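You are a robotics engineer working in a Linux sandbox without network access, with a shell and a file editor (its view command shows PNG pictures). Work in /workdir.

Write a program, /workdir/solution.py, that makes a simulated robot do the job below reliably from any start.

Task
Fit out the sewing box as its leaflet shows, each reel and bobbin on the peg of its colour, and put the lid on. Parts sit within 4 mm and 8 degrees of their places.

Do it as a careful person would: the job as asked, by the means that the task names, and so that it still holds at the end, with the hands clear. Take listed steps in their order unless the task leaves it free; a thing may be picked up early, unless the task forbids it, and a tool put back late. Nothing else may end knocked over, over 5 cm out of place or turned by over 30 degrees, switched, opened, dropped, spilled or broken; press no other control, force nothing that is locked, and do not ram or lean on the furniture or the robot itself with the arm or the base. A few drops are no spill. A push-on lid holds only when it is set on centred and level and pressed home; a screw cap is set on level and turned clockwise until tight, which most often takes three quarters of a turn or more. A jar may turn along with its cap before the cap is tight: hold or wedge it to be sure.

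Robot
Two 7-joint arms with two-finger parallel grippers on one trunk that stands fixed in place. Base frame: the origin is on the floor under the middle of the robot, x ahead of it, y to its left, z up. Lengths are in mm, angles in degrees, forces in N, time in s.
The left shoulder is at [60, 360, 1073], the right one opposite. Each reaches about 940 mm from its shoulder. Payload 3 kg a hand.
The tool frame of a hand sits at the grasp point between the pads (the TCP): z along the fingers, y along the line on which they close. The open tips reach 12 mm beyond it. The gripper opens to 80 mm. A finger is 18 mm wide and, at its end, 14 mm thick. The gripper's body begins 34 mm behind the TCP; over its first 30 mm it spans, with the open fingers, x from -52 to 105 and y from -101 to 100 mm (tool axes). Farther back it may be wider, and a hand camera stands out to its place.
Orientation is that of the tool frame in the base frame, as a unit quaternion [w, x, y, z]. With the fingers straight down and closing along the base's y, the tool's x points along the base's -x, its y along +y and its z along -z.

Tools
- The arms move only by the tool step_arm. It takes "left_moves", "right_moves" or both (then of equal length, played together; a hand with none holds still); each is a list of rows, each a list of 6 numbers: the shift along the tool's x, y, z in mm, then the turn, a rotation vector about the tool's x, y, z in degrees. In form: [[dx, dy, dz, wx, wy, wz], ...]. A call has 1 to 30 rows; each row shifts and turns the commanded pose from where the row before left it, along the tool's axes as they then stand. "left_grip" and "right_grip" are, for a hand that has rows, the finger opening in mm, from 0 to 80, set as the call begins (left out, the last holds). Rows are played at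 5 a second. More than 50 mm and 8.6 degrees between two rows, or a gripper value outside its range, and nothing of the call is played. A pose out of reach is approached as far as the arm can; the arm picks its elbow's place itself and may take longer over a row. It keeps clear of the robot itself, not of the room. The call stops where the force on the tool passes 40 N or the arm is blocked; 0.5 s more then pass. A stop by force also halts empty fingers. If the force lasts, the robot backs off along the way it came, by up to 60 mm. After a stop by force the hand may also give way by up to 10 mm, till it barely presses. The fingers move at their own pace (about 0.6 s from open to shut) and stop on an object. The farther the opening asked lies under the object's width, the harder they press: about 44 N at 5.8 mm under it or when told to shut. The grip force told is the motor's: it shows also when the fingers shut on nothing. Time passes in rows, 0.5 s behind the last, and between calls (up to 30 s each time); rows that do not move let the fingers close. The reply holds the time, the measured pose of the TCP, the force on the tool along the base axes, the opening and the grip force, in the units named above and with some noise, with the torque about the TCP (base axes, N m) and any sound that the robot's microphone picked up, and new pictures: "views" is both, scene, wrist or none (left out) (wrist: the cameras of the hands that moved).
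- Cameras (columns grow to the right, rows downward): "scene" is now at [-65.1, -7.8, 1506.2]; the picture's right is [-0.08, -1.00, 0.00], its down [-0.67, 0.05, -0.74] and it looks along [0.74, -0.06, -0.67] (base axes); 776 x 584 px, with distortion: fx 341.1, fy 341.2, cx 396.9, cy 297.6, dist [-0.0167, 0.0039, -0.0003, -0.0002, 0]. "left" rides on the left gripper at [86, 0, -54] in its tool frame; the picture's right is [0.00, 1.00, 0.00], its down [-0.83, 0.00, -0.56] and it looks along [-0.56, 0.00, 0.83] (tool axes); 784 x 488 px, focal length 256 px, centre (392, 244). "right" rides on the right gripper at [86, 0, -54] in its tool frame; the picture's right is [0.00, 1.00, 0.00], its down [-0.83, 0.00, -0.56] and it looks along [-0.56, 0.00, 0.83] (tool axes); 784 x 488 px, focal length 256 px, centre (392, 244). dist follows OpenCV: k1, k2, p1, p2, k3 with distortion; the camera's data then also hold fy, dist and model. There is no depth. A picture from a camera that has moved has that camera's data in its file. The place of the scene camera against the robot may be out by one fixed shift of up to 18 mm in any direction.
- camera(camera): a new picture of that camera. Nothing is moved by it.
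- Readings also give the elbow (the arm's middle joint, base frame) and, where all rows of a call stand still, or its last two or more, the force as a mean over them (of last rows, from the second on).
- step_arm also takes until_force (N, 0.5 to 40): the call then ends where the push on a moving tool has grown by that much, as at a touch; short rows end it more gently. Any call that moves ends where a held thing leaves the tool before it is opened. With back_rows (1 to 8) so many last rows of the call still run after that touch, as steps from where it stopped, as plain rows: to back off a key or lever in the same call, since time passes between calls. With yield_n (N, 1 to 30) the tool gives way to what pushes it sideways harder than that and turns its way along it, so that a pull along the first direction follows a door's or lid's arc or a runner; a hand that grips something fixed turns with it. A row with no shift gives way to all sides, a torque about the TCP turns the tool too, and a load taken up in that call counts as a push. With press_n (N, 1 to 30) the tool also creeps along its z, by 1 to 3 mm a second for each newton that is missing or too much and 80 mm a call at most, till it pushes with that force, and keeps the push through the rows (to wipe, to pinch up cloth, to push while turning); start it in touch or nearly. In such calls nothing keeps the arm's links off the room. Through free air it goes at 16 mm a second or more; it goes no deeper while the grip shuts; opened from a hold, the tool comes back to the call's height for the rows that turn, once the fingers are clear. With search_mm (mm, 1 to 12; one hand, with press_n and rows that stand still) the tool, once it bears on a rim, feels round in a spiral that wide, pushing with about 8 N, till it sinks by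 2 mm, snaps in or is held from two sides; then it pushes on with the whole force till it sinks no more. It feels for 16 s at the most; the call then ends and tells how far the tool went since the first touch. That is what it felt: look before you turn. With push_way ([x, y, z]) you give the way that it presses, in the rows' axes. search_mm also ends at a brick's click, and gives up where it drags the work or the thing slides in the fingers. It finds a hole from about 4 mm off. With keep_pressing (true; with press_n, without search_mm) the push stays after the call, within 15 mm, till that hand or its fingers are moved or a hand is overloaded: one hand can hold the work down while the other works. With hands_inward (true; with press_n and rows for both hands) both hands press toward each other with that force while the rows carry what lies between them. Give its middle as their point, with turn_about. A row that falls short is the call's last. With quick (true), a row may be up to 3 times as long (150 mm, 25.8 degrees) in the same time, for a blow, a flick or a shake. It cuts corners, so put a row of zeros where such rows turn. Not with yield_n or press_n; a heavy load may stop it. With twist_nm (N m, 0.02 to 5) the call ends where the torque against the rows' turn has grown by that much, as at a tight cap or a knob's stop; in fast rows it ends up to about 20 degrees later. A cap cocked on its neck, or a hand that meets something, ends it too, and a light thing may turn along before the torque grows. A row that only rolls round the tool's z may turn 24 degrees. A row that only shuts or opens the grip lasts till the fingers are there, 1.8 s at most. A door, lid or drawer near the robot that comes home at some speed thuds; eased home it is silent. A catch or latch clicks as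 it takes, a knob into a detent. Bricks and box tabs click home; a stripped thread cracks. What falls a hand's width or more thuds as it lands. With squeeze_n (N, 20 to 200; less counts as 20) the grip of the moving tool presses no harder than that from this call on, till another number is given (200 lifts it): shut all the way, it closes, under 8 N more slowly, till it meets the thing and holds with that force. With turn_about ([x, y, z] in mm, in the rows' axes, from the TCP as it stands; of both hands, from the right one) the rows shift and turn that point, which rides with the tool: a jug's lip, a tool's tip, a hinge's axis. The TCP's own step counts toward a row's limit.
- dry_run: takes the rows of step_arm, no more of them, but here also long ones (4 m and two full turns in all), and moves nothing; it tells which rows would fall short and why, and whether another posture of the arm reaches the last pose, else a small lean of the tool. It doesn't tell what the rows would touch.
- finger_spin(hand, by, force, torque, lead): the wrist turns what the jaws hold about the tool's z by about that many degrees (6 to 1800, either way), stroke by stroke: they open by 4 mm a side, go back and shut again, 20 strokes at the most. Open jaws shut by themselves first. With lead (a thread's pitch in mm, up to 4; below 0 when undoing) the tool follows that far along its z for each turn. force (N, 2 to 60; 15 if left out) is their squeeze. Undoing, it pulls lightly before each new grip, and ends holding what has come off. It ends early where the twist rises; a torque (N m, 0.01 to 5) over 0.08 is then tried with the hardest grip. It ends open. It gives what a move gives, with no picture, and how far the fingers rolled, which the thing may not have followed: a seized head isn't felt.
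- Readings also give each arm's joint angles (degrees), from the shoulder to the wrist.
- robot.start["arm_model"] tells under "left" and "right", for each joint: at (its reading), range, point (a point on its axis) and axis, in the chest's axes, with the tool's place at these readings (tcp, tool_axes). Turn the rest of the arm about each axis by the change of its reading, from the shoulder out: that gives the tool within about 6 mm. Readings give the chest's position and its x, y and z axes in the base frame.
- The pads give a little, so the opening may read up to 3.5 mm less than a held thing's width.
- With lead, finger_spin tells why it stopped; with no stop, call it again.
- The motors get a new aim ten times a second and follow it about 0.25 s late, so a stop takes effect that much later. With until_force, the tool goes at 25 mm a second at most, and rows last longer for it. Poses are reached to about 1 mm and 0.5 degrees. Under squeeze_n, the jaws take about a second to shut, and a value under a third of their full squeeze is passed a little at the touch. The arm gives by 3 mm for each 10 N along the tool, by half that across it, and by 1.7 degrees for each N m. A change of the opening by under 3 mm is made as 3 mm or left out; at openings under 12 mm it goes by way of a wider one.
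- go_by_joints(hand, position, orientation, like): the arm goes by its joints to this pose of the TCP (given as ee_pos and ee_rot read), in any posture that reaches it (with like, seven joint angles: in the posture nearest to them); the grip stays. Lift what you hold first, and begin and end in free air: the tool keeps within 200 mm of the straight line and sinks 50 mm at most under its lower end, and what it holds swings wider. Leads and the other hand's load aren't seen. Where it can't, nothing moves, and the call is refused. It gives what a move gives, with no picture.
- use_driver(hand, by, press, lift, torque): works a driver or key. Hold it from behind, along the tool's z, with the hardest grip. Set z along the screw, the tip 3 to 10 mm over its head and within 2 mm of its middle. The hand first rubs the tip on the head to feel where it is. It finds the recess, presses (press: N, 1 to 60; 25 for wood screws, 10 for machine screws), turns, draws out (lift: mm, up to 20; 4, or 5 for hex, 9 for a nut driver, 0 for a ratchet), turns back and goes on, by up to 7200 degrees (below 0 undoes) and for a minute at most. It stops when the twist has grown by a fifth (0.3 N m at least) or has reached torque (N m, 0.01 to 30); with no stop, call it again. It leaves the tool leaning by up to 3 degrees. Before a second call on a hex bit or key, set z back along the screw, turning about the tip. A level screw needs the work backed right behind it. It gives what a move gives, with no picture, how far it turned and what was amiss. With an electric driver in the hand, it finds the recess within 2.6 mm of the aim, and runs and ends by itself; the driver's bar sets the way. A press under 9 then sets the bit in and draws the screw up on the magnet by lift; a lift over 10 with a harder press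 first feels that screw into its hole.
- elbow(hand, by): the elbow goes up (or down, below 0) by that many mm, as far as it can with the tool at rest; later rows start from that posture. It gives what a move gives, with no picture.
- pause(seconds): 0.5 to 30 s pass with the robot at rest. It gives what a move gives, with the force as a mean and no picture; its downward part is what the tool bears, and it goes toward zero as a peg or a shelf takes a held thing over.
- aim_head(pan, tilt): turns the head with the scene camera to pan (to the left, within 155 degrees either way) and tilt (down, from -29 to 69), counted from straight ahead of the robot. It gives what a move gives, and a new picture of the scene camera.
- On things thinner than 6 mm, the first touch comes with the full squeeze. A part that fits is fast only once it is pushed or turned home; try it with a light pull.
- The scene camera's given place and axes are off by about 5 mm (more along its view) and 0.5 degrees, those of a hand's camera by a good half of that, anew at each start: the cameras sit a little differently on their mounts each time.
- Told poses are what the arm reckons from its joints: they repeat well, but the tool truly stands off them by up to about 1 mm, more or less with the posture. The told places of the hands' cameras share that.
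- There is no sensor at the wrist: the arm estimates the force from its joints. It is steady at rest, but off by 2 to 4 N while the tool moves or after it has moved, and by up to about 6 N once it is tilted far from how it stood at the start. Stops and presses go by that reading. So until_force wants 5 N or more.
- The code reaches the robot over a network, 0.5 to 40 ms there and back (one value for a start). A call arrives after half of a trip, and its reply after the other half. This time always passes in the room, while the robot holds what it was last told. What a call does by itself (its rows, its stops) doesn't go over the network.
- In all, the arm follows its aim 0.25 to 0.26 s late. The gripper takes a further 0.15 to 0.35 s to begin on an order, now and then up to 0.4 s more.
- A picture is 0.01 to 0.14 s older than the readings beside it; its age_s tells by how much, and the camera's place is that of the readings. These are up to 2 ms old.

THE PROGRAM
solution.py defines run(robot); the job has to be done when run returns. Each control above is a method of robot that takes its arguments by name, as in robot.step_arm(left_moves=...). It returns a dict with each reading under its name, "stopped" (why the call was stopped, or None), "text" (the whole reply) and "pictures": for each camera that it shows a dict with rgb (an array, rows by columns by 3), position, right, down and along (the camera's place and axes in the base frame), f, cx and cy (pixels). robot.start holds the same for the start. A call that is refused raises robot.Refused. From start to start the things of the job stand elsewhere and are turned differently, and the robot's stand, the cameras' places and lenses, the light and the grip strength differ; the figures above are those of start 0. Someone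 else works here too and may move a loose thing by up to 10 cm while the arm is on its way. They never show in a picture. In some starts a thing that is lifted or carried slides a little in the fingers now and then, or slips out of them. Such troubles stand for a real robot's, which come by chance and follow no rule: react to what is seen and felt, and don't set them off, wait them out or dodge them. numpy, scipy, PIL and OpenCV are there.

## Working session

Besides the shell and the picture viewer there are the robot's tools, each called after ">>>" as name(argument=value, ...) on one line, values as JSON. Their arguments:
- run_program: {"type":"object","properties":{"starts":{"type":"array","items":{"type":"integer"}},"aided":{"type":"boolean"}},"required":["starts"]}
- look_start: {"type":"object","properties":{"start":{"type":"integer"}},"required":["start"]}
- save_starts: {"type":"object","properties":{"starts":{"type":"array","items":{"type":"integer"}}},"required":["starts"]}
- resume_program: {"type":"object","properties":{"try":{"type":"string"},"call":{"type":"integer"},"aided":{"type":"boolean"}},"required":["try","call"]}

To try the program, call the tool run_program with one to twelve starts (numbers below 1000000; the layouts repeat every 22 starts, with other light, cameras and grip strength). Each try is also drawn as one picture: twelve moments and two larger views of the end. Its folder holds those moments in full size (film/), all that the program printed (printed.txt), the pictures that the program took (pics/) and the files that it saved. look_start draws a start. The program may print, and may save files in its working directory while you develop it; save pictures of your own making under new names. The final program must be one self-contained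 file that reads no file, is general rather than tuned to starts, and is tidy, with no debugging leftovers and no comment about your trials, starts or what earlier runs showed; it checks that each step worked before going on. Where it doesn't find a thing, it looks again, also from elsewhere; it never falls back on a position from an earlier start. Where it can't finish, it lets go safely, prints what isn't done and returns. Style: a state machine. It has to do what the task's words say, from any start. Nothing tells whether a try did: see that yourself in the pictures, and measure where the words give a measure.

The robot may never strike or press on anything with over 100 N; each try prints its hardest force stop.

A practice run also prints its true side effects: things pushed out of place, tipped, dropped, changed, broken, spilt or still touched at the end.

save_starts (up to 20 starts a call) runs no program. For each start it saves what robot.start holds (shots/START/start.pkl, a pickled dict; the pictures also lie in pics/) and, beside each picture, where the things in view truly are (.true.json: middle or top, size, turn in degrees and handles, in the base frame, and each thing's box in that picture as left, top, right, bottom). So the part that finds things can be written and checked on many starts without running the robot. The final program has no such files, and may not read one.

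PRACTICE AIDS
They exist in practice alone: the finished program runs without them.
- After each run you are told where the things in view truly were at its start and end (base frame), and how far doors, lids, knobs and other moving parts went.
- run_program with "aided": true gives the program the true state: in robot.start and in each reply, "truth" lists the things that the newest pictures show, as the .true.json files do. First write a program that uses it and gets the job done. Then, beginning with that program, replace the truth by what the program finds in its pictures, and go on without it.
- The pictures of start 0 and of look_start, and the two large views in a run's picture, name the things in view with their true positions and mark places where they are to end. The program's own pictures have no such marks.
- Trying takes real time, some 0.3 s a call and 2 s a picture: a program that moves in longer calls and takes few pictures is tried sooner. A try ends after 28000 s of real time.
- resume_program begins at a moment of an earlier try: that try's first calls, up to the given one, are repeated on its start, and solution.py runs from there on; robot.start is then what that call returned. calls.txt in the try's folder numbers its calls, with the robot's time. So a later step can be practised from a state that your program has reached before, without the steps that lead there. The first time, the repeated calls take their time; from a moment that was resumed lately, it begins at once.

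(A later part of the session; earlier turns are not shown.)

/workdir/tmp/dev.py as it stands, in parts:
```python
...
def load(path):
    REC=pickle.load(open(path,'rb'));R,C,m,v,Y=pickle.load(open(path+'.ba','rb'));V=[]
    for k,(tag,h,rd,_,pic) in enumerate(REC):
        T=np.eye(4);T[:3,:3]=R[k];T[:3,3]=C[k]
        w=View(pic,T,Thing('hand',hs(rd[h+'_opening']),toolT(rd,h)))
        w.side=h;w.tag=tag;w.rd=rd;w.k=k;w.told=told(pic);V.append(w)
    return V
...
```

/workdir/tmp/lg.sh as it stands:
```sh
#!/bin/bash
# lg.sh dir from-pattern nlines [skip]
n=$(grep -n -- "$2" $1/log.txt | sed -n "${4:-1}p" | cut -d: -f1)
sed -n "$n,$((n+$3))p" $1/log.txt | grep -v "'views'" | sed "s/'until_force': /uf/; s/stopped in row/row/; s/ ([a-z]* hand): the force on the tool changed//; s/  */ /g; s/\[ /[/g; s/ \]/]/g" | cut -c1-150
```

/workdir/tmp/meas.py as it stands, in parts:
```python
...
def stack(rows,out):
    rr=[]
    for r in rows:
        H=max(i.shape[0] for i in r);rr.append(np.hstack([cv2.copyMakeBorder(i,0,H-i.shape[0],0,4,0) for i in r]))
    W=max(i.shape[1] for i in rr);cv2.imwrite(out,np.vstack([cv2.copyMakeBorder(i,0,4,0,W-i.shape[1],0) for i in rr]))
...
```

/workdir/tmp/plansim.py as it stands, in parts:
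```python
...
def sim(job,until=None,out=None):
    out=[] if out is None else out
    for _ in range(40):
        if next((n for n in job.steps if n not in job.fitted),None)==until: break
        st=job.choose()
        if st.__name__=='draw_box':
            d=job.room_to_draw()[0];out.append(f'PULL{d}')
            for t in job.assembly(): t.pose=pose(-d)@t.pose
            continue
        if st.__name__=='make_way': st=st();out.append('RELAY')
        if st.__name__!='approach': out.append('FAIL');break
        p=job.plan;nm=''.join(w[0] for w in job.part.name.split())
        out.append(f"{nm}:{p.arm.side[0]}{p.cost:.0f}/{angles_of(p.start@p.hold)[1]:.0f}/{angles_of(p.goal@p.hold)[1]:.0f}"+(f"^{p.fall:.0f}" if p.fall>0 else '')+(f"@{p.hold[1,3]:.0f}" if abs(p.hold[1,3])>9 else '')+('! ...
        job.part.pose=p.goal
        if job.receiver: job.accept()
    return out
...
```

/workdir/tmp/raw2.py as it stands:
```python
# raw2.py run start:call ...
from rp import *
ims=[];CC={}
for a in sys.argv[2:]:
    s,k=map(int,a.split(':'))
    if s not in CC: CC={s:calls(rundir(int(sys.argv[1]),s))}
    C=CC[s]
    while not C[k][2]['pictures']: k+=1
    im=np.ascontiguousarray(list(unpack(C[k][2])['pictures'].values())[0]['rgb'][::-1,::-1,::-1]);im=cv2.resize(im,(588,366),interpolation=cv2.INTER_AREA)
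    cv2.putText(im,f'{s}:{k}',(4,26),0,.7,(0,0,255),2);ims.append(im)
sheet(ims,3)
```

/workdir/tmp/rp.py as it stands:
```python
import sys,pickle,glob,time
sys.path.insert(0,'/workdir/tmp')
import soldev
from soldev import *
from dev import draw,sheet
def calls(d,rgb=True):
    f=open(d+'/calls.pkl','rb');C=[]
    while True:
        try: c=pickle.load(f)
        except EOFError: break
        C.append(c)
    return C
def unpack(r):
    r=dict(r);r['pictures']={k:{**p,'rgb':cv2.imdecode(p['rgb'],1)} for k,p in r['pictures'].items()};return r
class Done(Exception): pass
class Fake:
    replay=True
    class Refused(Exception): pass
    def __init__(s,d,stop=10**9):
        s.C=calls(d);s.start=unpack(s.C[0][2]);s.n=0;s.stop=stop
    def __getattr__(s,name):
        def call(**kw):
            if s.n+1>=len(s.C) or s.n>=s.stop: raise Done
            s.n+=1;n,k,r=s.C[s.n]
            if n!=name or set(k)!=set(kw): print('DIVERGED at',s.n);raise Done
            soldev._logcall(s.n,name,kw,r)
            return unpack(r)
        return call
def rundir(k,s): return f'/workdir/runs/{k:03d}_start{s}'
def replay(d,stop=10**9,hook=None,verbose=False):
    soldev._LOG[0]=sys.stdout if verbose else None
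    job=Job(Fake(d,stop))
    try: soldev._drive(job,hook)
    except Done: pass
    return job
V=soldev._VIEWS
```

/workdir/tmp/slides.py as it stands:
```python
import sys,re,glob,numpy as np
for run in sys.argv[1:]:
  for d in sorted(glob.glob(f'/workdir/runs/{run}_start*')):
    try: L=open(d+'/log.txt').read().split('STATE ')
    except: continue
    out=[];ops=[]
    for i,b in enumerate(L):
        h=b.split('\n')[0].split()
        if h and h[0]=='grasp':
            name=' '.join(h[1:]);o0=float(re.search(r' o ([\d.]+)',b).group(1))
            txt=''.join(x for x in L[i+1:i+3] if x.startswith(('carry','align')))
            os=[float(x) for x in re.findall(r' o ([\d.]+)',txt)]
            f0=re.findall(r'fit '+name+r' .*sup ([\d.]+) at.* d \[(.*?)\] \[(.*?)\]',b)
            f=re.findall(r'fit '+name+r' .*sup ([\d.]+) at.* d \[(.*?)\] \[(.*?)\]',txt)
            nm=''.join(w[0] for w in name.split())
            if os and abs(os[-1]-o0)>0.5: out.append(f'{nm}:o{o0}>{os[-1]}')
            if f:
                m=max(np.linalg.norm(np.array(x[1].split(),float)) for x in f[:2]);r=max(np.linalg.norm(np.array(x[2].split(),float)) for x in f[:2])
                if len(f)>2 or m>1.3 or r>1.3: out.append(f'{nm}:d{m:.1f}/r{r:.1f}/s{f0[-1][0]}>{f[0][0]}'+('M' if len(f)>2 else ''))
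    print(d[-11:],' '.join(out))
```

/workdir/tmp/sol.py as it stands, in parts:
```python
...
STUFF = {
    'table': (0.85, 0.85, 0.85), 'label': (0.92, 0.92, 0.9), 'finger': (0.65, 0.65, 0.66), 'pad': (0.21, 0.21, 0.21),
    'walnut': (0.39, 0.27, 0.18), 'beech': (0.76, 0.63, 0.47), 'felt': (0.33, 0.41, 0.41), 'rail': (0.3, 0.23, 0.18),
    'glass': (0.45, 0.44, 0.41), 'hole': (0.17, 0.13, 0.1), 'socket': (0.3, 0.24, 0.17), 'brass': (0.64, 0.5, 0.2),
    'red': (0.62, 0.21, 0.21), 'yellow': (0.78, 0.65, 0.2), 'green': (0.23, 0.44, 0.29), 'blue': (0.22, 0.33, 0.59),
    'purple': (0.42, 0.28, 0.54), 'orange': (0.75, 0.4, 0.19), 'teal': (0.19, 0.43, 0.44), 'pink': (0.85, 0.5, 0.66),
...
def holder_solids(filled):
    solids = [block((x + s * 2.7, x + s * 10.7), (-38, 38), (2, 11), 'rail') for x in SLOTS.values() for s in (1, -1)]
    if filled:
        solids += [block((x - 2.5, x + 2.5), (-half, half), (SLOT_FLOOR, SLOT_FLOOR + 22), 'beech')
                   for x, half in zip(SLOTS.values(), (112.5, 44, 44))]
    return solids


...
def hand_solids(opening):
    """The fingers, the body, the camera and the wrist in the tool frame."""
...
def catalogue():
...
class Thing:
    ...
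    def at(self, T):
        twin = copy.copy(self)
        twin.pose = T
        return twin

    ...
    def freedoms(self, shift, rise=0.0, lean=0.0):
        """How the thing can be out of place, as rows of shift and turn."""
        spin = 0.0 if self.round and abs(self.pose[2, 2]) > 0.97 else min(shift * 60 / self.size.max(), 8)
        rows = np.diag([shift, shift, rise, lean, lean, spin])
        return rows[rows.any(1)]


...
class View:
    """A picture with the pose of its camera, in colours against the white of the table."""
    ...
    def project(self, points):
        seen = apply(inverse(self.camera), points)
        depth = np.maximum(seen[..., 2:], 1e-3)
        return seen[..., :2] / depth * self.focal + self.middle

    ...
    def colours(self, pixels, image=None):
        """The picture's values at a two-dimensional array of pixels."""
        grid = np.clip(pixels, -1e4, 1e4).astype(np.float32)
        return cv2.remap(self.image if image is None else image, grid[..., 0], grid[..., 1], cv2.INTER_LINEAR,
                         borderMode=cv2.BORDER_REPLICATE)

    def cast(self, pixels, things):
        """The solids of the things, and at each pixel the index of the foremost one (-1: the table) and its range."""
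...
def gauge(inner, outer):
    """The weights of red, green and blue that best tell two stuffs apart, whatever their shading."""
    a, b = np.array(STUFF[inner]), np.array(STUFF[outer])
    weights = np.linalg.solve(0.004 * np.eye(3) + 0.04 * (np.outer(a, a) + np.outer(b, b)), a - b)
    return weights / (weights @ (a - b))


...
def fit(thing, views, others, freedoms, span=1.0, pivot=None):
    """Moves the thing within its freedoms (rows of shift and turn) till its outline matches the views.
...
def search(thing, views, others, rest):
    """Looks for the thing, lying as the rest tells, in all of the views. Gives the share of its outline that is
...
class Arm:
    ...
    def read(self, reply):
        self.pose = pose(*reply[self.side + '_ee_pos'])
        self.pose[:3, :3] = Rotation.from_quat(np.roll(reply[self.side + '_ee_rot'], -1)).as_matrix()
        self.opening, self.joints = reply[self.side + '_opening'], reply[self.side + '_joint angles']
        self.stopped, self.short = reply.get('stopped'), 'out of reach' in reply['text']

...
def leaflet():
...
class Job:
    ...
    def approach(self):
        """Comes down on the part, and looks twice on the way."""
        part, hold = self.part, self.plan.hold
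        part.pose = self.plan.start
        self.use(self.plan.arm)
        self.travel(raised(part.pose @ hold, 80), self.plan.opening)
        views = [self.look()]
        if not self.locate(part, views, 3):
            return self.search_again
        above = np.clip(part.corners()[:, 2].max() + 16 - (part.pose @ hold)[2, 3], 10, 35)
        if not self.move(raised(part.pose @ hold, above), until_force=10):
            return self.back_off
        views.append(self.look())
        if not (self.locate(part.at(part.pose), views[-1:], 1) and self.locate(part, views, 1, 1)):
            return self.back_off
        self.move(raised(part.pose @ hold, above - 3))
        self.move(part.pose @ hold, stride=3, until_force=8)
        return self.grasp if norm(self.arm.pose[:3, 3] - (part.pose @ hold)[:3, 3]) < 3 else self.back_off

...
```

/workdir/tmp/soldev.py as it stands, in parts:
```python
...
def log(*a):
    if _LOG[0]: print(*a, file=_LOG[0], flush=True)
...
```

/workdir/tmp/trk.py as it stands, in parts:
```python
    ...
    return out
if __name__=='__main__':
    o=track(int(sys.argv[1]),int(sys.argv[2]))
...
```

```bash
cd /workdir/tmp; cat > pres2.py <<'E'
from rp import *
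def stuff_at(view,pixels,things):
    solids,foremost,_=view.cast(pixels,things)
    return np.array([s.stuff for s in solids]+['table'])[foremost]
def presence(thing, views, others):
    votes=[]
    for view in views:
        corners=view.project(thing.corners())
        low,high=np.maximum(corners.min(0),0),np.minimum(corners.max(0),view.size-1)
        if (high<=low).any(): continue
        pixels=np.stack(np.meshgrid(*np.linspace(low,high,30).T),-1).reshape(-1,2)
        rest=[o for o in (view.hand,*others) if o.name!=thing.name]
        a,b=stuff_at(view,pixels,[thing,*rest]),stuff_at(view,pixels,rest)
        for colour,p,q in zip(view.colours(pixels[None])[0],a,b):
            if p!=q: votes.append(gauge(p,q)@(colour-np.add(STUFF[p],STUFF[q])/2)>0)
    return np.mean(votes) if len(votes)>10 else -1
M={n:Thing(n,s) for n,s in catalogue().items()};M['holder'].solids=holder_solids(False);STEPS=leaflet()
def loadcases(run,s):
    CASES,VS=pickle.load(open(f'/workdir/tmp/cases_{run}_{s}.pkl','rb'));C=calls(rundir(run,s))
    @functools.lru_cache(6)
    def view(k):
        cam,hp,o=VS[k];p=list(unpack(C[k][2])['pictures'].values())[0];v=View(p,cam,Thing('hand',hand_solids(o),hp));v.k=k;return v
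    return CASES,view
if __name__=='__main__':
  R=collections.defaultdict(list)
  for s in map(int,sys.argv[1:]):
    CASES,view=loadcases(16,s)
    for tag,name,P,ks,O,sup in CASES:
        if name not in STEPS: continue
        others=[M[n].at(p) for n,p in O.items()]
        if tag=='align' and len(ks)==1: continue
        if tag in('approach','check','search_again'):
            R[tag+str(min(len(ks),2))].append((presence(M[name].at(P),[view(k) for k in ks],others),sup,name,s,ks))
        if tag=='check':
            # the next parts are not yet at their seats
            names=list(STEPS)
            for n in names[names.index(name)+1:][:4]:
                if n.endswith('bobbin') and names.index(n)-4>names.index(name): continue
                if STEPS[n].receiver=='rack' and names.index(name)<3 or name=='rack' and n=='rack': continue
                o=[x for x in others if x.name!=name]+[M[name].at(P)]
                t=M[n].at(dict((x.name,x.pose) for x in o)[STEPS[n].receiver]@STEPS[n].seat)
                su=fit(t,[view(ks[0])],o,t.freedoms(1.5,1.5,2))
                R['absent'].append((presence(t,[view(ks[0])],o),su,n,s,ks))
  for k,v in R.items():
    v.sort(reverse=k=='absent');print(k,len(v),'median %.2f'%np.median([x[0] for x in v]))
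    print('   ',' | '.join('%.2f %.2f %s %d %s'%(a,b,n,s,ks[-1]) for a,b,n,s,ks in v[:16]))
E
time python pres2.py 31 38 41 37 44
```

```text
approach1 173 median 0.96
    0.00 0.00 green bobbin 41 266 | 0.00 0.00 red reel 37 130 | 0.58 0.77 lid 37 430 | 0.63 0.82 lid 44 430 | 0.65 0.30 yellow bobbin 38 302 | 0.66 0.66 blue bobbin 44 300 | 0.66 0.21 yellow bobbin 38 278 | 0.66 0.21 yellow bobbin 38 290 | 0.67 0.58 lid 37 432 | 0.67 0.24 yellow bobbin 38 266 | 0.70 0.60 blue bobbin 31 280 | 0.70 0.91 tape measure 37 382 | 0.71 0.87 tape measure 37 384 | 0.71 0.71 lid 44 432 | 0.77 0.92 red reel 37 140 | 0.78 0.84 yellow bobbin 31 238
approach2 71 median 0.97
    0.62 0.67 lid 37 432 | 0.68 0.86 lid 44 432 | 0.71 0.88 tape measure 37 384 | 0.84 0.78 blue bobbin 44 300 | 0.85 0.76 blue bobbin 31 280 | 0.86 0.87 blue reel 37 212 | 0.86 0.91 tape measure 44 386 | 0.86 0.75 needle case 37 319 | 0.88 0.96 yellow bobbin 31 238 | 0.89 0.89 red reel 37 140 | 0.90 0.87 yellow reel 38 165 | 0.90 0.83 first short divider 31 58 | 0.92 0.83 blue reel 31 195 | 0.93 0.94 first short divider 38 57 | 0.93 0.94 first short divider 44 64 | 0.93 0.88 blue reel 44 203
check1 114 median 0.87
    0.69 0.79 rack 38 183 | 0.69 0.90 rack 41 168 | 0.70 0.73 needle case 37 337 | 0.70 0.84 rack 31 320 | 0.71 0.93 rack 44 175 | 0.72 0.62 rack 31 341 | 0.72 0.67 rack 38 259 | 0.73 0.59 needle case 31 320 | 0.74 0.78 needle case 41 317 | 0.75 0.78 needle case 44 339 | 0.76 0.75 rack 31 146 | 0.76 0.88 rack 41 317 | 0.76 0.82 rack 38 235 | 0.77 0.74 rack 44 251 | 0.77 0.84 rack 44 339 | 0.77 0.87 rack 31 212
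absent 406 median 0.17
    0.95 0.80 green reel 37 272 | 0.95 0.82 yellow reel 31 341 | 0.94 0.75 yellow reel 44 175 | 0.94 0.99 green reel 44 251 | 0.94 0.88 yellow reel 44 251 | 0.94 0.79 blue reel 37 272 | 0.94 0.78 blue reel 37 251 | 0.94 0.95 red reel 44 150 | 0.94 0.86 yellow reel 41 239 | 0.93 0.90 green reel 44 275 | 0.93 0.91 blue reel 44 296 | 0.93 0.80 yellow reel 38 183 | 0.93 0.84 yellow reel 31 234 | 0.93 0.95 red reel 38 159 | 0.92 0.75 green reel 31 234 | 0.92 0.81 yellow reel 41 168
search_again1 12 median 0.00
    0.00 0.24 pincushion 31 396 | 0.00 0.24 pincushion 31 408 | 0.00 0.24 pincushion 31 420 | 0.00 0.24 pincushion 31 444 | 0.00 0.29 pincushion 31 360 | 0.00 0.29 pincushion 31 384 | 0.00 0.29 pincushion 31 456 | 0.00 0.33 pincushion 31 348 | 0.00 0.33 pincushion 31 372 | 0.00 0.33 pincushion 31 432 | 0.10 0.53 green bobbin 41 269 | 0.76 0.97 rack 41 269
search_again2 6 median 0.80
    0.09 0.20 red reel 37 132 | 0.79 0.93 rack 38 127 | 0.80 0.94 rack 37 132 | 0.81 0.91 blue reel 37 136 | 0.98 0.99 green bobbin 37 136 | 1.00 0.89 yellow reel 37 132
search_again0 8 median -1.00Traceback (most recent call last):
  File "/workdir/tmp/pres2.py", line 46, in <module>
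    print('   ',' | '.join('%.2f %.2f %s %d %s'%(a,b,n,s,ks[-1]) for a,b,n,s,ks in v[:16]))
                ~~~~~~~~~~^^^^^^^^^^^^^^^^^^^^^^^^^^^^^^^^^^^^^^^^^^^^^^^^^^^^^^^^^^^^^^^^
  File "/workdir/tmp/pres2.py", line 46, in <genexpr>
    print('   ',' | '.join('%.2f %.2f %s %d %s'%(a,b,n,s,ks[-1]) for a,b,n,s,ks in v[:16]))
                                                         ~~^^^^
IndexError: list index out of range

real	0m16.747s
user	0m19.715s
sys	0m0.188s
```

```bash
cd /workdir/tmp; python - <<'E'
s=open('pres2.py').read()
s=s.replace("    for tag,name,P,ks,O,sup in CASES:\n        if name not in STEPS: continue","    for i,(tag,name,P,ks,O,sup) in enumerate(CASES):\n        if name not in STEPS or not ks: continue\n        if tag=='check' and i+1<len(CASES) and CASES[i+1][0]=='check': continue")
open('pres2.py','w').write(s)
E
python pres2.py 31 38 41 37 44 | grep -A1 "check\|absent"; grep -A14 "STATE approach pincushion" ../runs/016_start31/log.txt | head -16 | cut -c1-150
```

```text
check1 71 median 0.94
    0.70 0.73 needle case 37 337 | 0.73 0.59 needle case 31 320 | 0.74 0.78 needle case 41 317 | 0.75 0.78 needle case 44 339 | 0.79 0.61 red bobbin 38 259 | 0.82 0.92 lid 44 453 | 0.82 0.86 rack 44 128 | 0.82 0.85 green reel 31 191 | 0.84 0.93 green reel 44 199 | 0.84 0.87 green reel 41 192 | 0.85 0.88 rack 37 121 | 0.85 0.92 green reel 38 213 | 0.86 0.87 rack 41 121 | 0.86 0.79 blue reel 31 212 | 0.86 0.89 rack 38 125 | 0.86 0.77 yellow bobbin 41 262
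absent 234 median 0.05
    0.53 0.52 yellow bobbin 37 208 | 0.52 0.36 red bobbin 44 175 | 0.47 0.52 red bobbin 41 168 | 0.44 0.72 green bobbin 38 259 | 0.41 0.40 red bobbin 38 183 | 0.41 0.46 yellow bobbin 37 186 | 0.40 0.46 yellow bobbin 41 239 | 0.39 0.49 yellow bobbin 37 229 | 0.37 0.47 yellow bobbin 44 199 | 0.36 0.50 yellow bobbin 44 251 | 0.35 0.38 red bobbin 31 146 | 0.34 0.62 blue bobbin 37 272 | 0.33 0.32 yellow bobbin 31 170 | 0.33 0.27 green bobbin 41 262 | 0.32 0.41 yellow bobbin 38 213 | 0.32 0.21 green bobbin 37 208
STATE approach pincushion
    plan right cost 10.9 fall 12.8 pick [170. -45.] 709 place [149.69 -45.  ] 676 hold [ 0.  0. 31.] open 63 to box
  #342 r 29 {'right_grip': 63.0} t764 [942.0, -300.9, 851.7] F [-2.0, 0.6, -3.6] o 63.0  
  #343 r 1 {'views': 'wrist'} t765 [942.0, -300.8, 851.3] F [-1.9, 0.6, -3.6] o 63.0  
    fit pincushion [343] sup 0.82 at [ 940.49 -302.84  740.17] d [-0.46 -0.84  0.  ] [ 0.  0. -0.]
  #344 r 4 {'until_force': 10} t768 [940.9, -302.4, 791.9] F [-1.3, -0.4, -3.6] o 63.0  
  #345 r 1 {'views': 'wrist'} t769 [940.8, -302.5, 791.7] F [-1.3, -0.3, -3.6] o 63.0  
    fit pincushion [345] sup 0.37 at [ 940.93 -302.99  740.17] d [ 0.43 -0.15  0.  ] [0. 0. 0.]
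STATE back_off pincushion
  #346 r 7  t771 [941.1, -302.3, 851.6] F [-1.8, 0.3, -3.6] o 63.0  
STATE search_again pincushion
  #347 r 30 {'right_grip': 80.0} t778 [730.3, -373.9, 900.5] F [0.2, 0.6, -0.5] o 80.0  
  #348 r 1 {'views': 'wrist'} t779 [730.4, -373.8, 900.4] F [0.2, 0.7, -0.4] o 80.0  
  #349 r 8 {'right_grip': 80.0} t782 [790.3, -303.2, 900.3] F [-0.4, 1.0, -1.1] o 80.0  
  #350 r 1 {'views': 'wrist'} t783 [790.4, -303.2, 900.8] F [-0.2, 1.0, -0.8] o 80.0  
--
```

```bash
cd /workdir/tmp; python slides.py 016 015; ./lg.sh ../runs/016_start37 "STATE grasp lid" 70 | awk '/fit lid/{n++; if(n>4&&n<24)next}1' | head -40; ./lg.sh ../runs/016_start39 "STATE grasp lid" 26
```

```text
016_start25 rr:o24.1>22.6 rr:d3.3/r0.5/s0.70>0.16M
016_start31 yr:d0.2/r0.1/s0.66>0.54M yb:d0.6/r0.3/s0.69>0.72M nc:d0.6/r0.7/s0.82>0.64M
016_start37 yb:d0.4/r0.8/s0.65>0.57M nc:d0.5/r0.4/s0.80>0.72M t:d1.3/r0.2/s0.87>0.60M bt:d2.2/r0.5/s0.87>0.86 l:d5.7/r3.5/s0.57>0.43
016_start38 rr:d1.1/r1.4/s0.67>0.57
016_start39 ssd:d0.4/r0.3/s0.94>0.63M rr:d2.8/r1.3/s0.72>0.54M nc:d0.8/r0.8/s0.81>0.65M
016_start40 nc:d0.7/r0.8/s0.65>0.59M
016_start41 nc:d0.7/r0.6/s0.79>0.66M
016_start42 
016_start43 ssd:d2.6/r0.8/s0.82>0.89 r:o14.9>0.0
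016_start44 nc:d0.8/r0.8/s0.92>0.70M p:d1.1/r1.6/s0.56>0.66
016_start45 
016_start51 ssd:o4.7>0.0
015_start24 p:d4.8/r1.0/s0.31>0.21M
015_start26 nc:d0.4/r0.3/s0.83>0.64M p:d1.8/r2.2/s0.25>0.38 bt:d1.6/r0.1/s0.94>0.91 l:d1.3/r0.5/s0.67>0.67
015_start27 nc:d0.5/r0.5/s0.89>0.65M p:d4.4/r1.1/s0.32>0.18M
015_start28 nc:d0.6/r0.7/s0.81>0.62M t:d0.7/r1.4/s0.58>0.74 l:d3.1/r1.2/s0.71>0.55 l:o22.9>0.0
STATE grasp lid
 #435 l 6 {'squeeze_n': 200, 'left_grip': 0.0} t908 [852.1, 166.3, 812.6] F [1.0, -1.1, 1.6] o 23.2 
 fit lid [436] sup 0.37 at [852.42 166.33 741.29] d [0.16 0.08 -0.] [0. 0. 0.]
 fit lid [436] sup 0.57 at [852.45 166.18 739.96] d [0.04 -0.14 -1.33] [-0.1 0.21 -0.03]
STATE carry lid
 #437 l 5 t911 [852.2, 166.0, 826.3] F [1.0, -0.4, -2.0] o 23.2 
 #438 l 5 t913 [852.4, 165.9, 883.0] F [-0.3, -1.0, -2.5] o 23.2 
 #439 l 17 t917 [763.0, -109.0, 895.5] F [-0.5, -1.7, -1.8] o 23.2 
 #440 l 2 {uf12} t918 [763.6, -108.5, 888.1] F [0.2, -2.5, -0.1] o 23.2 
STATE align lid
 #441 l 2 {uf10} t919 [763.5, -108.5, 888.0] F [0.2, -2.6, -0.2] o 23.2 
 fit lid [442] sup 0.43 at [758.17 -108.34 818.52] d [-5.4 0.12 1.84] [0.13 3.5 -0.25]
 fit box [442] sup 0.59 at [762.18 -108.81 739.63] d [-1.25 -0.17 -1.74] [0. 0. -0.07]
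 #443 l 5 {uf10} t923 [763.2, -109.0, 849.4] F [-1.1, -0.4, -1.0] o 23.2 
 fit lid [444] sup 0.67 at [764.09 -109.25 775.62] d [-3.23 -0.02 -2.68] [-0.03 0.25 -0.24]
 fit box [442, 444] sup 0.40 at [763.28 -108.91 739.47] d [1.1 -0.1 -0.16] [0. 0. 0.09]
STATE insert lid
 #445 l 2 t925 [765.8, -108.9, 850.2] F [0.1, -1.0, -1.0] o 23.2 
 #446 l 7 {uf7} t928 [765.9, -109.0, 843.7] F [3.9, -1.1, 1.5] o 23.2 
 #447 l 2 {uf7} t929 [765.9, -109.0, 843.7] F [3.1, -0.8, 2.8] o 23.2 
STATE release lid
 #448 l 6 {uf18} t931 [766.4, -109.3, 843.4] F [-0.5, 2.4, 10.7] o 23.2 
 #449 l 2 t932 [766.2, -109.3, 843.4] F [0.1, 1.1, 2.0] o 23.2 
 #450 l 6 {'left_grip': 33.0} t935 [766.1, -109.3, 843.4] F [0.8, -0.1, 0.1] o 33.1 
 #451 l 7 t937 [765.9, -109.5, 871.2] F [0.3, -0.8, -0.1] o 33.1 
 #452 l 3 {'left_grip': 80.0} t939 [765.4, -109.2, 914.7] F [-0.1, -0.4, -1.3] o 79.8 
STATE check lid
 fit box [453] sup 0.25 at [762.62 -108.88 737.92] d [0.45 -0.07 -1.71] [0. 0. 0.01]
STATE accept lid
STATE choose lid
STATE finish lid
 #454 l 30 {'left_grip': 80.0} t947 [649.5, 430.4, 1019.5] F [0.1, -0.8, -0.3] o 79.8 
END 18 {'draw': 2, 'red reel': 2}
STATE grasp lid
 #424 l 6 {'squeeze_n': 200, 'left_grip': 0.0} t905 [833.7, 275.9, 810.9] F [-0.9, -0.8, 2.0] o 23.0 
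 fit lid [425] sup 0.62 at [833.5 275.65 740.27] d [-0.33 0.02 0.] [0. 0. -0.08]
 fit lid [425] sup 0.69 at [833.44 276.19 739.87] d [-0.05 0.55 -0.4] [0.07 -0.25 -0.22]
STATE carry lid
 #426 l 5 t908 [833.6, 276.1, 825.3] F [-0.7, -1.1, -2.1] o 23.0 
 #427 l 4 t910 [833.3, 276.4, 858.7] F [-0.1, 0.4, -1.9] o 23.0 
 #428 l 18 t914 [762.0, -9.9, 894.5] F [-0.3, -0.5, -1.3] o 23.0 
 #429 l 2 {uf12} t915 [761.8, -9.1, 887.0] F [-0.1, -0.5, -0.6] o 23.0 
STATE align lid
 #430 l 2 {uf10} t916 [761.8, -9.2, 887.1] F [0.1, -0.5, -0.6] o 23.0 
 fit lid [431] sup 0.69 at [761.53 -9.14 816.09] d [-0.01 0.27 -0.38] [0.03 -0.21 -0.26]
 fit box [431] sup 0.34 at [761.36 -11.64 741.18] d [-0.46 -1.65 0.08] [0. 0. -0.17]
 #432 l 5 {uf10} t920 [762.5, -10.5, 852.9] F [0.0, -0.6, -1.6] o 23.0 
 fit lid [433] sup 0.73 at [762.15 -10.98 782.02] d [0.01 -0.17 -0.25] [-0.02 -0.01 -0.24]
 fit box [431, 433] sup 0.26 at [760.09 -10.02 742.51] d [-1.73 -0.03 1.4] [0. 0. -0.18]
STATE insert lid
 #434 l 2 t922 [762.1, -8.9, 849.4] F [-0.2, -1.8, -2.0] o 23.0 
 #435 l 7 {uf7} t924 [762.2, -9.1, 844.0] F [-1.2, -0.6, 2.0] o 23.0 
 #436 l 2 {uf7} t925 [762.2, -9.1, 844.0] F [-2.5, 0.1, 5.5] o 23.0 
STATE release lid
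 #437 l 5 {uf18} t927 [762.3, -9.1, 843.9] F [-7.0, 2.6, 14.8] o 23.0 
 #438 l 2 t928 [762.3, -9.2, 843.9] F [-1.3, -0.2, 3.8] o 23.0 
 #439 l 6 {'left_grip': 33.0} t931 [762.2, -9.1, 843.9] F [0.3, -0.9, -0.1] o 33.1 
```

```bash
cd /workdir/tmp; cat > ins3.py <<'E'
import re,sys,glob
import numpy as np
for d in sorted(sum((glob.glob(f'/workdir/runs/{r}_start*') for r in sys.argv[1:]),[])):
    try: L=open(d+'/log.txt').read()
    except: continue
    for blk in L.split('STATE approach ')[1:]:
        name=blk.split('\n')[0]
        if 'STATE insert' not in blk or name in('lid',): continue
        for ins in blk.split('STATE insert')[1:]:
            ins=ins.split('STATE')[0].split('\n')[1:-1]
            if not any('STOP' in l for l in ins): continue
            P=[np.array(eval(re.search(r't\d+ (\[.*?\])',l).group(1))) for l in ins]
            e={'reel':52,'bobbin':16,'case':10,'thimble':13}.get(name.split()[-1],27)+3
            print(d[-2:],name,' '.join('(%.1f %.1f %.0f)%s'%(*(p-P[0])[:2],p[2]-P[0][2]+e,'S' if 'STOP' in l else '') for p,l in zip(P,ins) if 'STOP' in l or l is ins[-1]))
E
python ins3.py 015 016
```

```text
24 second short divider (-0.1 0.8 17)S (-0.5 -1.1 19)S (1.6 0.0 19)S (-0.2 -1.6 19)S (0.2 1.2 15)S (1.0 1.3 34)
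24 second short divider (-0.1 -0.1 18)S (-1.2 0.2 18)S (0.9 -0.1 19)S (-0.4 -0.7 18)S (-0.9 1.3 -2)
24 blue reel (-0.9 -0.2 0)S
28 second short divider (0.8 0.6 25)S (0.7 -0.3 -0)
25 first short divider (0.2 -0.9 10)S (1.0 -0.4 1)
25 second short divider (0.1 -0.6 11)S (0.6 -0.5 8)S (-0.8 -0.6 8)S (0.4 0.3 8)S (-1.0 -0.4 8)S (-1.1 -0.9 33)
25 second short divider (-0.6 -0.3 7)S (1.8 0.0 7)S (-0.9 0.0 6)S (0.2 1.0 7)S (-0.4 -0.2 7)S (0.4 -0.3 33)
25 red reel (0.5 -0.1 0)S
31 red reel (-0.1 -0.2 1)S
37 first short divider (-0.3 0.1 11)S (0.0 -0.1 2)
37 yellow reel (0.2 -0.1 51)S (0.7 1.9 53)S (-0.2 -0.3 1)S
38 rack (0.6 -0.9 11)S (0.7 1.8 0)
39 blue reel (0.2 -0.6 52)S (0.0 1.9 53)S (0.2 -0.1 1)S
40 rack (0.4 -0.5 15)S (0.2 1.1 15)S (-0.1 -0.4 14)S (-0.7 1.0 15)S (1.3 -1.0 13)S (1.4 -0.7 34)
40 rack (0.3 -2.1 14)S (0.0 0.4 15)S (-0.4 0.7 2)
40 yellow reel (0.2 0.7 50)S (0.1 -0.7 2)
41 green reel (-0.2 0.6 1)S
44 blue reel (0.2 -0.2 50)S (0.2 0.9 52)S (-1.3 -0.5 0)
```

```bash
cd /workdir; ls shots/0 shots/0/pics; python - <<'E'
import json,glob
for f in glob.glob('shots/0/pics/*scene*.true.json'):
    d=json.load(open(f))
    for t in (d if isinstance(d,list) else d.get('things',d)): print(str(t)[:260])
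E
ls runs/016_start44 runs/016_start44/film; tail -5 runs/016_start44/printed.txt
```

```text
shots/0:
pics
start.pkl

shots/0/pics:
000_left.json
000_left.png
000_left.true.json
000_right.json
000_right.png
000_right.true.json
000_scene.json
000_scene.png
000_scene.true.json
{'name': 'long divider', 'centre': [701.0, 200.0, 755.0], 'size': [225.0, 5.0, 22.0], 'yaw': -87.0, 'tilt': 0, 'foot_top_z': [744.0, 766.0], 'box': [273, 308, 348, 322]}
{'name': 'short divider', 'centre': [633.0, 196.0, 755.0], 'size': [88.0, 5.0, 22.0], 'yaw': -87.0, 'tilt': 0, 'foot_top_z': [744.0, 766.0], 'box': [294, 327, 325, 336]}
{'name': 'short divider', 'centre': [667.0, 198.0, 755.0], 'size': [88.0, 5.0, 22.0], 'yaw': -87.0, 'tilt': 0, 'foot_top_z': [744.0, 766.0], 'box': [295, 318, 326, 328]}
{'name': 'peg rack', 'centre': [640.0, -37.0, 773.0], 'size': [224.0, 38.0, 66.0], 'yaw': -89.0, 'tilt': 0, 'foot_top_z': [740.0, 806.0], 'box': [351, 310, 426, 334]}
{'name': 'cotton reel', 'centre': [835.0, -348.0, 758.0], 'size': [25.0, 24.0, 36.0], 'yaw': 84.0, 'tilt': 0, 'foot_top_z': [740.0, 776.0], 'box': [470, 270, 479, 283]}
{'name': 'plastic bobbin', 'centre': [597.0, -234.0, 746.0], 'size': [20.0, 19.0, 12.0], 'yaw': 128.0, 'tilt': 0, 'foot_top_z': [740.0, 752.0], 'box': [452, 328, 460, 336]}
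{'name': 'cotton reel', 'centre': [698.0, -186.0, 758.0], 'size': [25.0, 24.0, 36.0], 'yaw': 100.0, 'tilt': 0, 'foot_top_z': [740.0, 776.0], 'box': [430, 300, 439, 313]}
{'name': 'plastic bobbin', 'centre': [638.0, -382.0, 746.0], 'size': [20.0, 19.0, 12.0], 'yaw': 62.0, 'tilt': 0, 'foot_top_z': [740.0, 752.0], 'box': [496, 315, 504, 323]}
{'name': 'cotton reel', 'centre': [717.0, -343.0, 758.0], 'size': [25.0, 24.0, 36.0], 'yaw': 64.0, 'tilt': 0, 'foot_top_z': [740.0, 776.0], 'box': [477, 293, 486, 306]}
{'name': 'plastic bobbin', 'centre': [621.0, -188.0, 746.0], 'size': [20.0, 19.0, 12.0], 'yaw': 79.0, 'tilt': 0, 'foot_top_z': [740.0, 752.0], 'box': [435, 323, 443, 331]}
{'name': 'cotton reel', 'centre': [688.0, -283.0, 758.0], 'size': [25.0, 24.0, 36.0], 'yaw': 83.0, 'tilt': 0, 'foot_top_z': [740.0, 776.0], 'box': [460, 300, 470, 313]}
{'name': 'plastic bobbin', 'centre': [632.0, -330.0, 746.0], 'size': [20.0, 19.0, 12.0], 'yaw': 64.0, 'tilt': 0, 'foot_top_z': [740.0, 752.0], 'box': [480, 318, 488, 325]}
{'name': 'brass thimble', 'centre': [811.0, -287.0, 751.0], 'size': [19.0, 18.0, 22.0], 'yaw': 53.0, 'tilt': 0, 'foot_top_z': [740.0, 762.0], 'box': [455, 280, 460, 288]}
{'name': 'needle case', 'centre': [776.0, -358.0, 768.0], 'size': [16.0, 16.0, 56.0], 'yaw': 65.0, 'tilt': 0, 'foot_top_z': [740.0, 796.0], 'box': [478, 278, 485, 293]}
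{'name': 'felt pincushion', 'centre': [899.0, -289.0, 758.0], 'size': [54.0, 54.0, 36.0], 'yaw': -93.0, 'tilt': 0, 'foot_top_z': [740.0, 776.0], 'box': [445, 260, 461, 275]}
{'name': 'round tape measure', 'centre': [762.0, -202.0, 750.0], 'size': [52.0, 52.0, 20.0], 'yaw': -78.0, 'tilt': 0, 'foot_top_z': [740.0, 760.0], 'box': [428, 288, 444, 302]}
runs/016_start44:
calls.pkl
calls.txt
film
film.png
log.txt
pics
printed.txt
solution.py

runs/016_start44/film:
00_0s.png
01_39s.png
02_74s.png
03_115s.png
04_164s.png
05_209s.png
06_296s.png
07_365s.png
08_543s.png
09_752s.png
10_835s.png
11_968s.png
```

```bash
cd /workdir/tmp; awk '/STATE check tape/{p=1} p&&/STATE check/{print; getline; getline; print; getline; print}' ../runs/016_start39/log.txt | grep -v STATE | cut -c1-130 | head -16; grep "fit box" ../runs/016_start39/log.txt | head -24 | awk '{printf "%s ", $(NF>0?0:0)}' | grep -o "sup [0-9.]*" | tr '\n' ' '; python - <<'E'
import pickle
s=pickle.load(open('/workdir/shots/0/start.pkl','rb'))
for j in s['arm_model']['left']['joints'] if 'joints' in s['arm_model']['left'] else []: print(j)
print({k:v for k,v in s['arm_model']['left'].items() if k!='joints'})
E
python raw2.py 16 39:406 39:408 39:415 39:431 39:433 39:442
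```

```text
    fit box [393] sup 0.46 at [764.34  -9.95 740.22] d [-0.06  0.18  0.16] [0.   0.   0.01]
    fit tape measure [393] sup 0.76 at [738.48  -9.55 748.81] d [ 0.63 -0.39  0.59] [ 0.26 -0.55 -0.  ]
    fit box [415] sup 0.44 at [761.82  -9.99 741.1 ] d [-2.51 -0.04  0.88] [ 0.    0.   -0.86]
    fit button tin [415] sup 0.74 at [733.36 -86.32 749.22] d [ 1.49 -0.61  0.11] [ 0.14 -0.12  0.  ]
    fit box [442] sup 0.26 at [761.46 -10.6  741.6 ] d [-0.36 -0.61  0.49] [ 0.    0.   -0.06]
    fit lid [442] sup 0.94 at [762.27  -7.84 773.72] d [0.44 2.15 2.62] [ 1.5  -0.08 -0.24]
    fit box [479] sup 0.22 at [761.42  -8.87 740.42] d [-0.4   1.12 -0.68] [ 0.    0.   -0.08]
    fit lid [479] sup 0.84 at [762.4   -5.51 771.33] d [0.57 4.48 0.22] [-0.06  0.19 -0.09]
    fit box [510] sup 0.28 at [761.33 -11.77 740.78] d [-0.49 -1.78 -0.32] [ 0.    0.   -0.12]
    fit lid [510] sup 0.93 at [762.44  -8.03 774.02] d [0.62 1.96 2.91] [ 1.17 -0.04 -0.08]
    fit box [544] sup 0.20 at [761.65  -9.5  740.63] d [-0.18  0.49 -0.48] [ 0.    0.   -0.09]
    fit lid [544] sup 0.87 at [762.68  -5.33 771.36] d [0.86 4.66 0.25] [-0.08  0.13 -0.07]
    fit box [577] sup 0.24 at [761.86 -10.82 741.51] d [ 0.04 -0.83  0.4 ] [ 0.    0.   -0.04]
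    fit lid [577] sup 0.94 at [762.97  -7.77 773.81] d [1.15 2.22 2.7 ] [ 1.49 -0.04 -0.44]
    fit box [609] sup 0.21 at [761.28  -9.91 740.78] d [-0.54  0.08 -0.32] [ 0.   0.  -0.1]
    fit lid [609] sup 0.93 at [762.68  -7.55 773.57] d [0.86 2.44 2.47] [ 0.98 -0.06 -0.08]
sup 0.88 sup 0.91 sup 0.89 sup 0.75 sup 0.72 sup 0.75 sup 0.85 sup 0.84 sup 0.86 sup 0.77 sup 0.85 sup 0.84 sup 0.66 sup 0.62 sup 0.76 sup 0.93 sup 0.93 sup 0.73 sup 0.64 sup 0.51 sup 0.49 sup 0.55 sup 0.46 sup 0.39 {'at': [19.16, -4.83, 4.78, 122.64, 0.5, 62.23, 23.64], 'range': [[-164.0, 164.0], [-99.0, 99.0], [-164.0, 164.0], [6.0, 174.0], [-164.0, 164.0], [-33.0, 179.0], [-209.0, 119.0]], 'point': [[60.0, 360.0, 0.0], [60.0, 360.0, 0.0], [34.9, 368.7, 314.9], [110.0, 335.3, 321.8], [455.9, 182.7, 215.5], [455.9, 182.7, 215.5], [536.4, 147.3, 108.4]], 'axis': [[0.0, 0.0, -1.0], [0.3282, 0.9446, 0.0], [0.0796, -0.0276, -0.9964], [0.4056, 0.914, 0.007], [-0.8097, 0.3557, 0.4668], [0.4019, 0.9157, -0.0007], [0.0011, 0.0002, 1.0]], 'slides': [False, False, False, False, False, False, False], 'tcp': [536.3, 147.3, 8.4], 'tool_axes': [[-1.0, 0.0009, 0.0011], [0.0009, 1.0, -0.0002], [-0.0011, -0.0002, -1.0]]}
```

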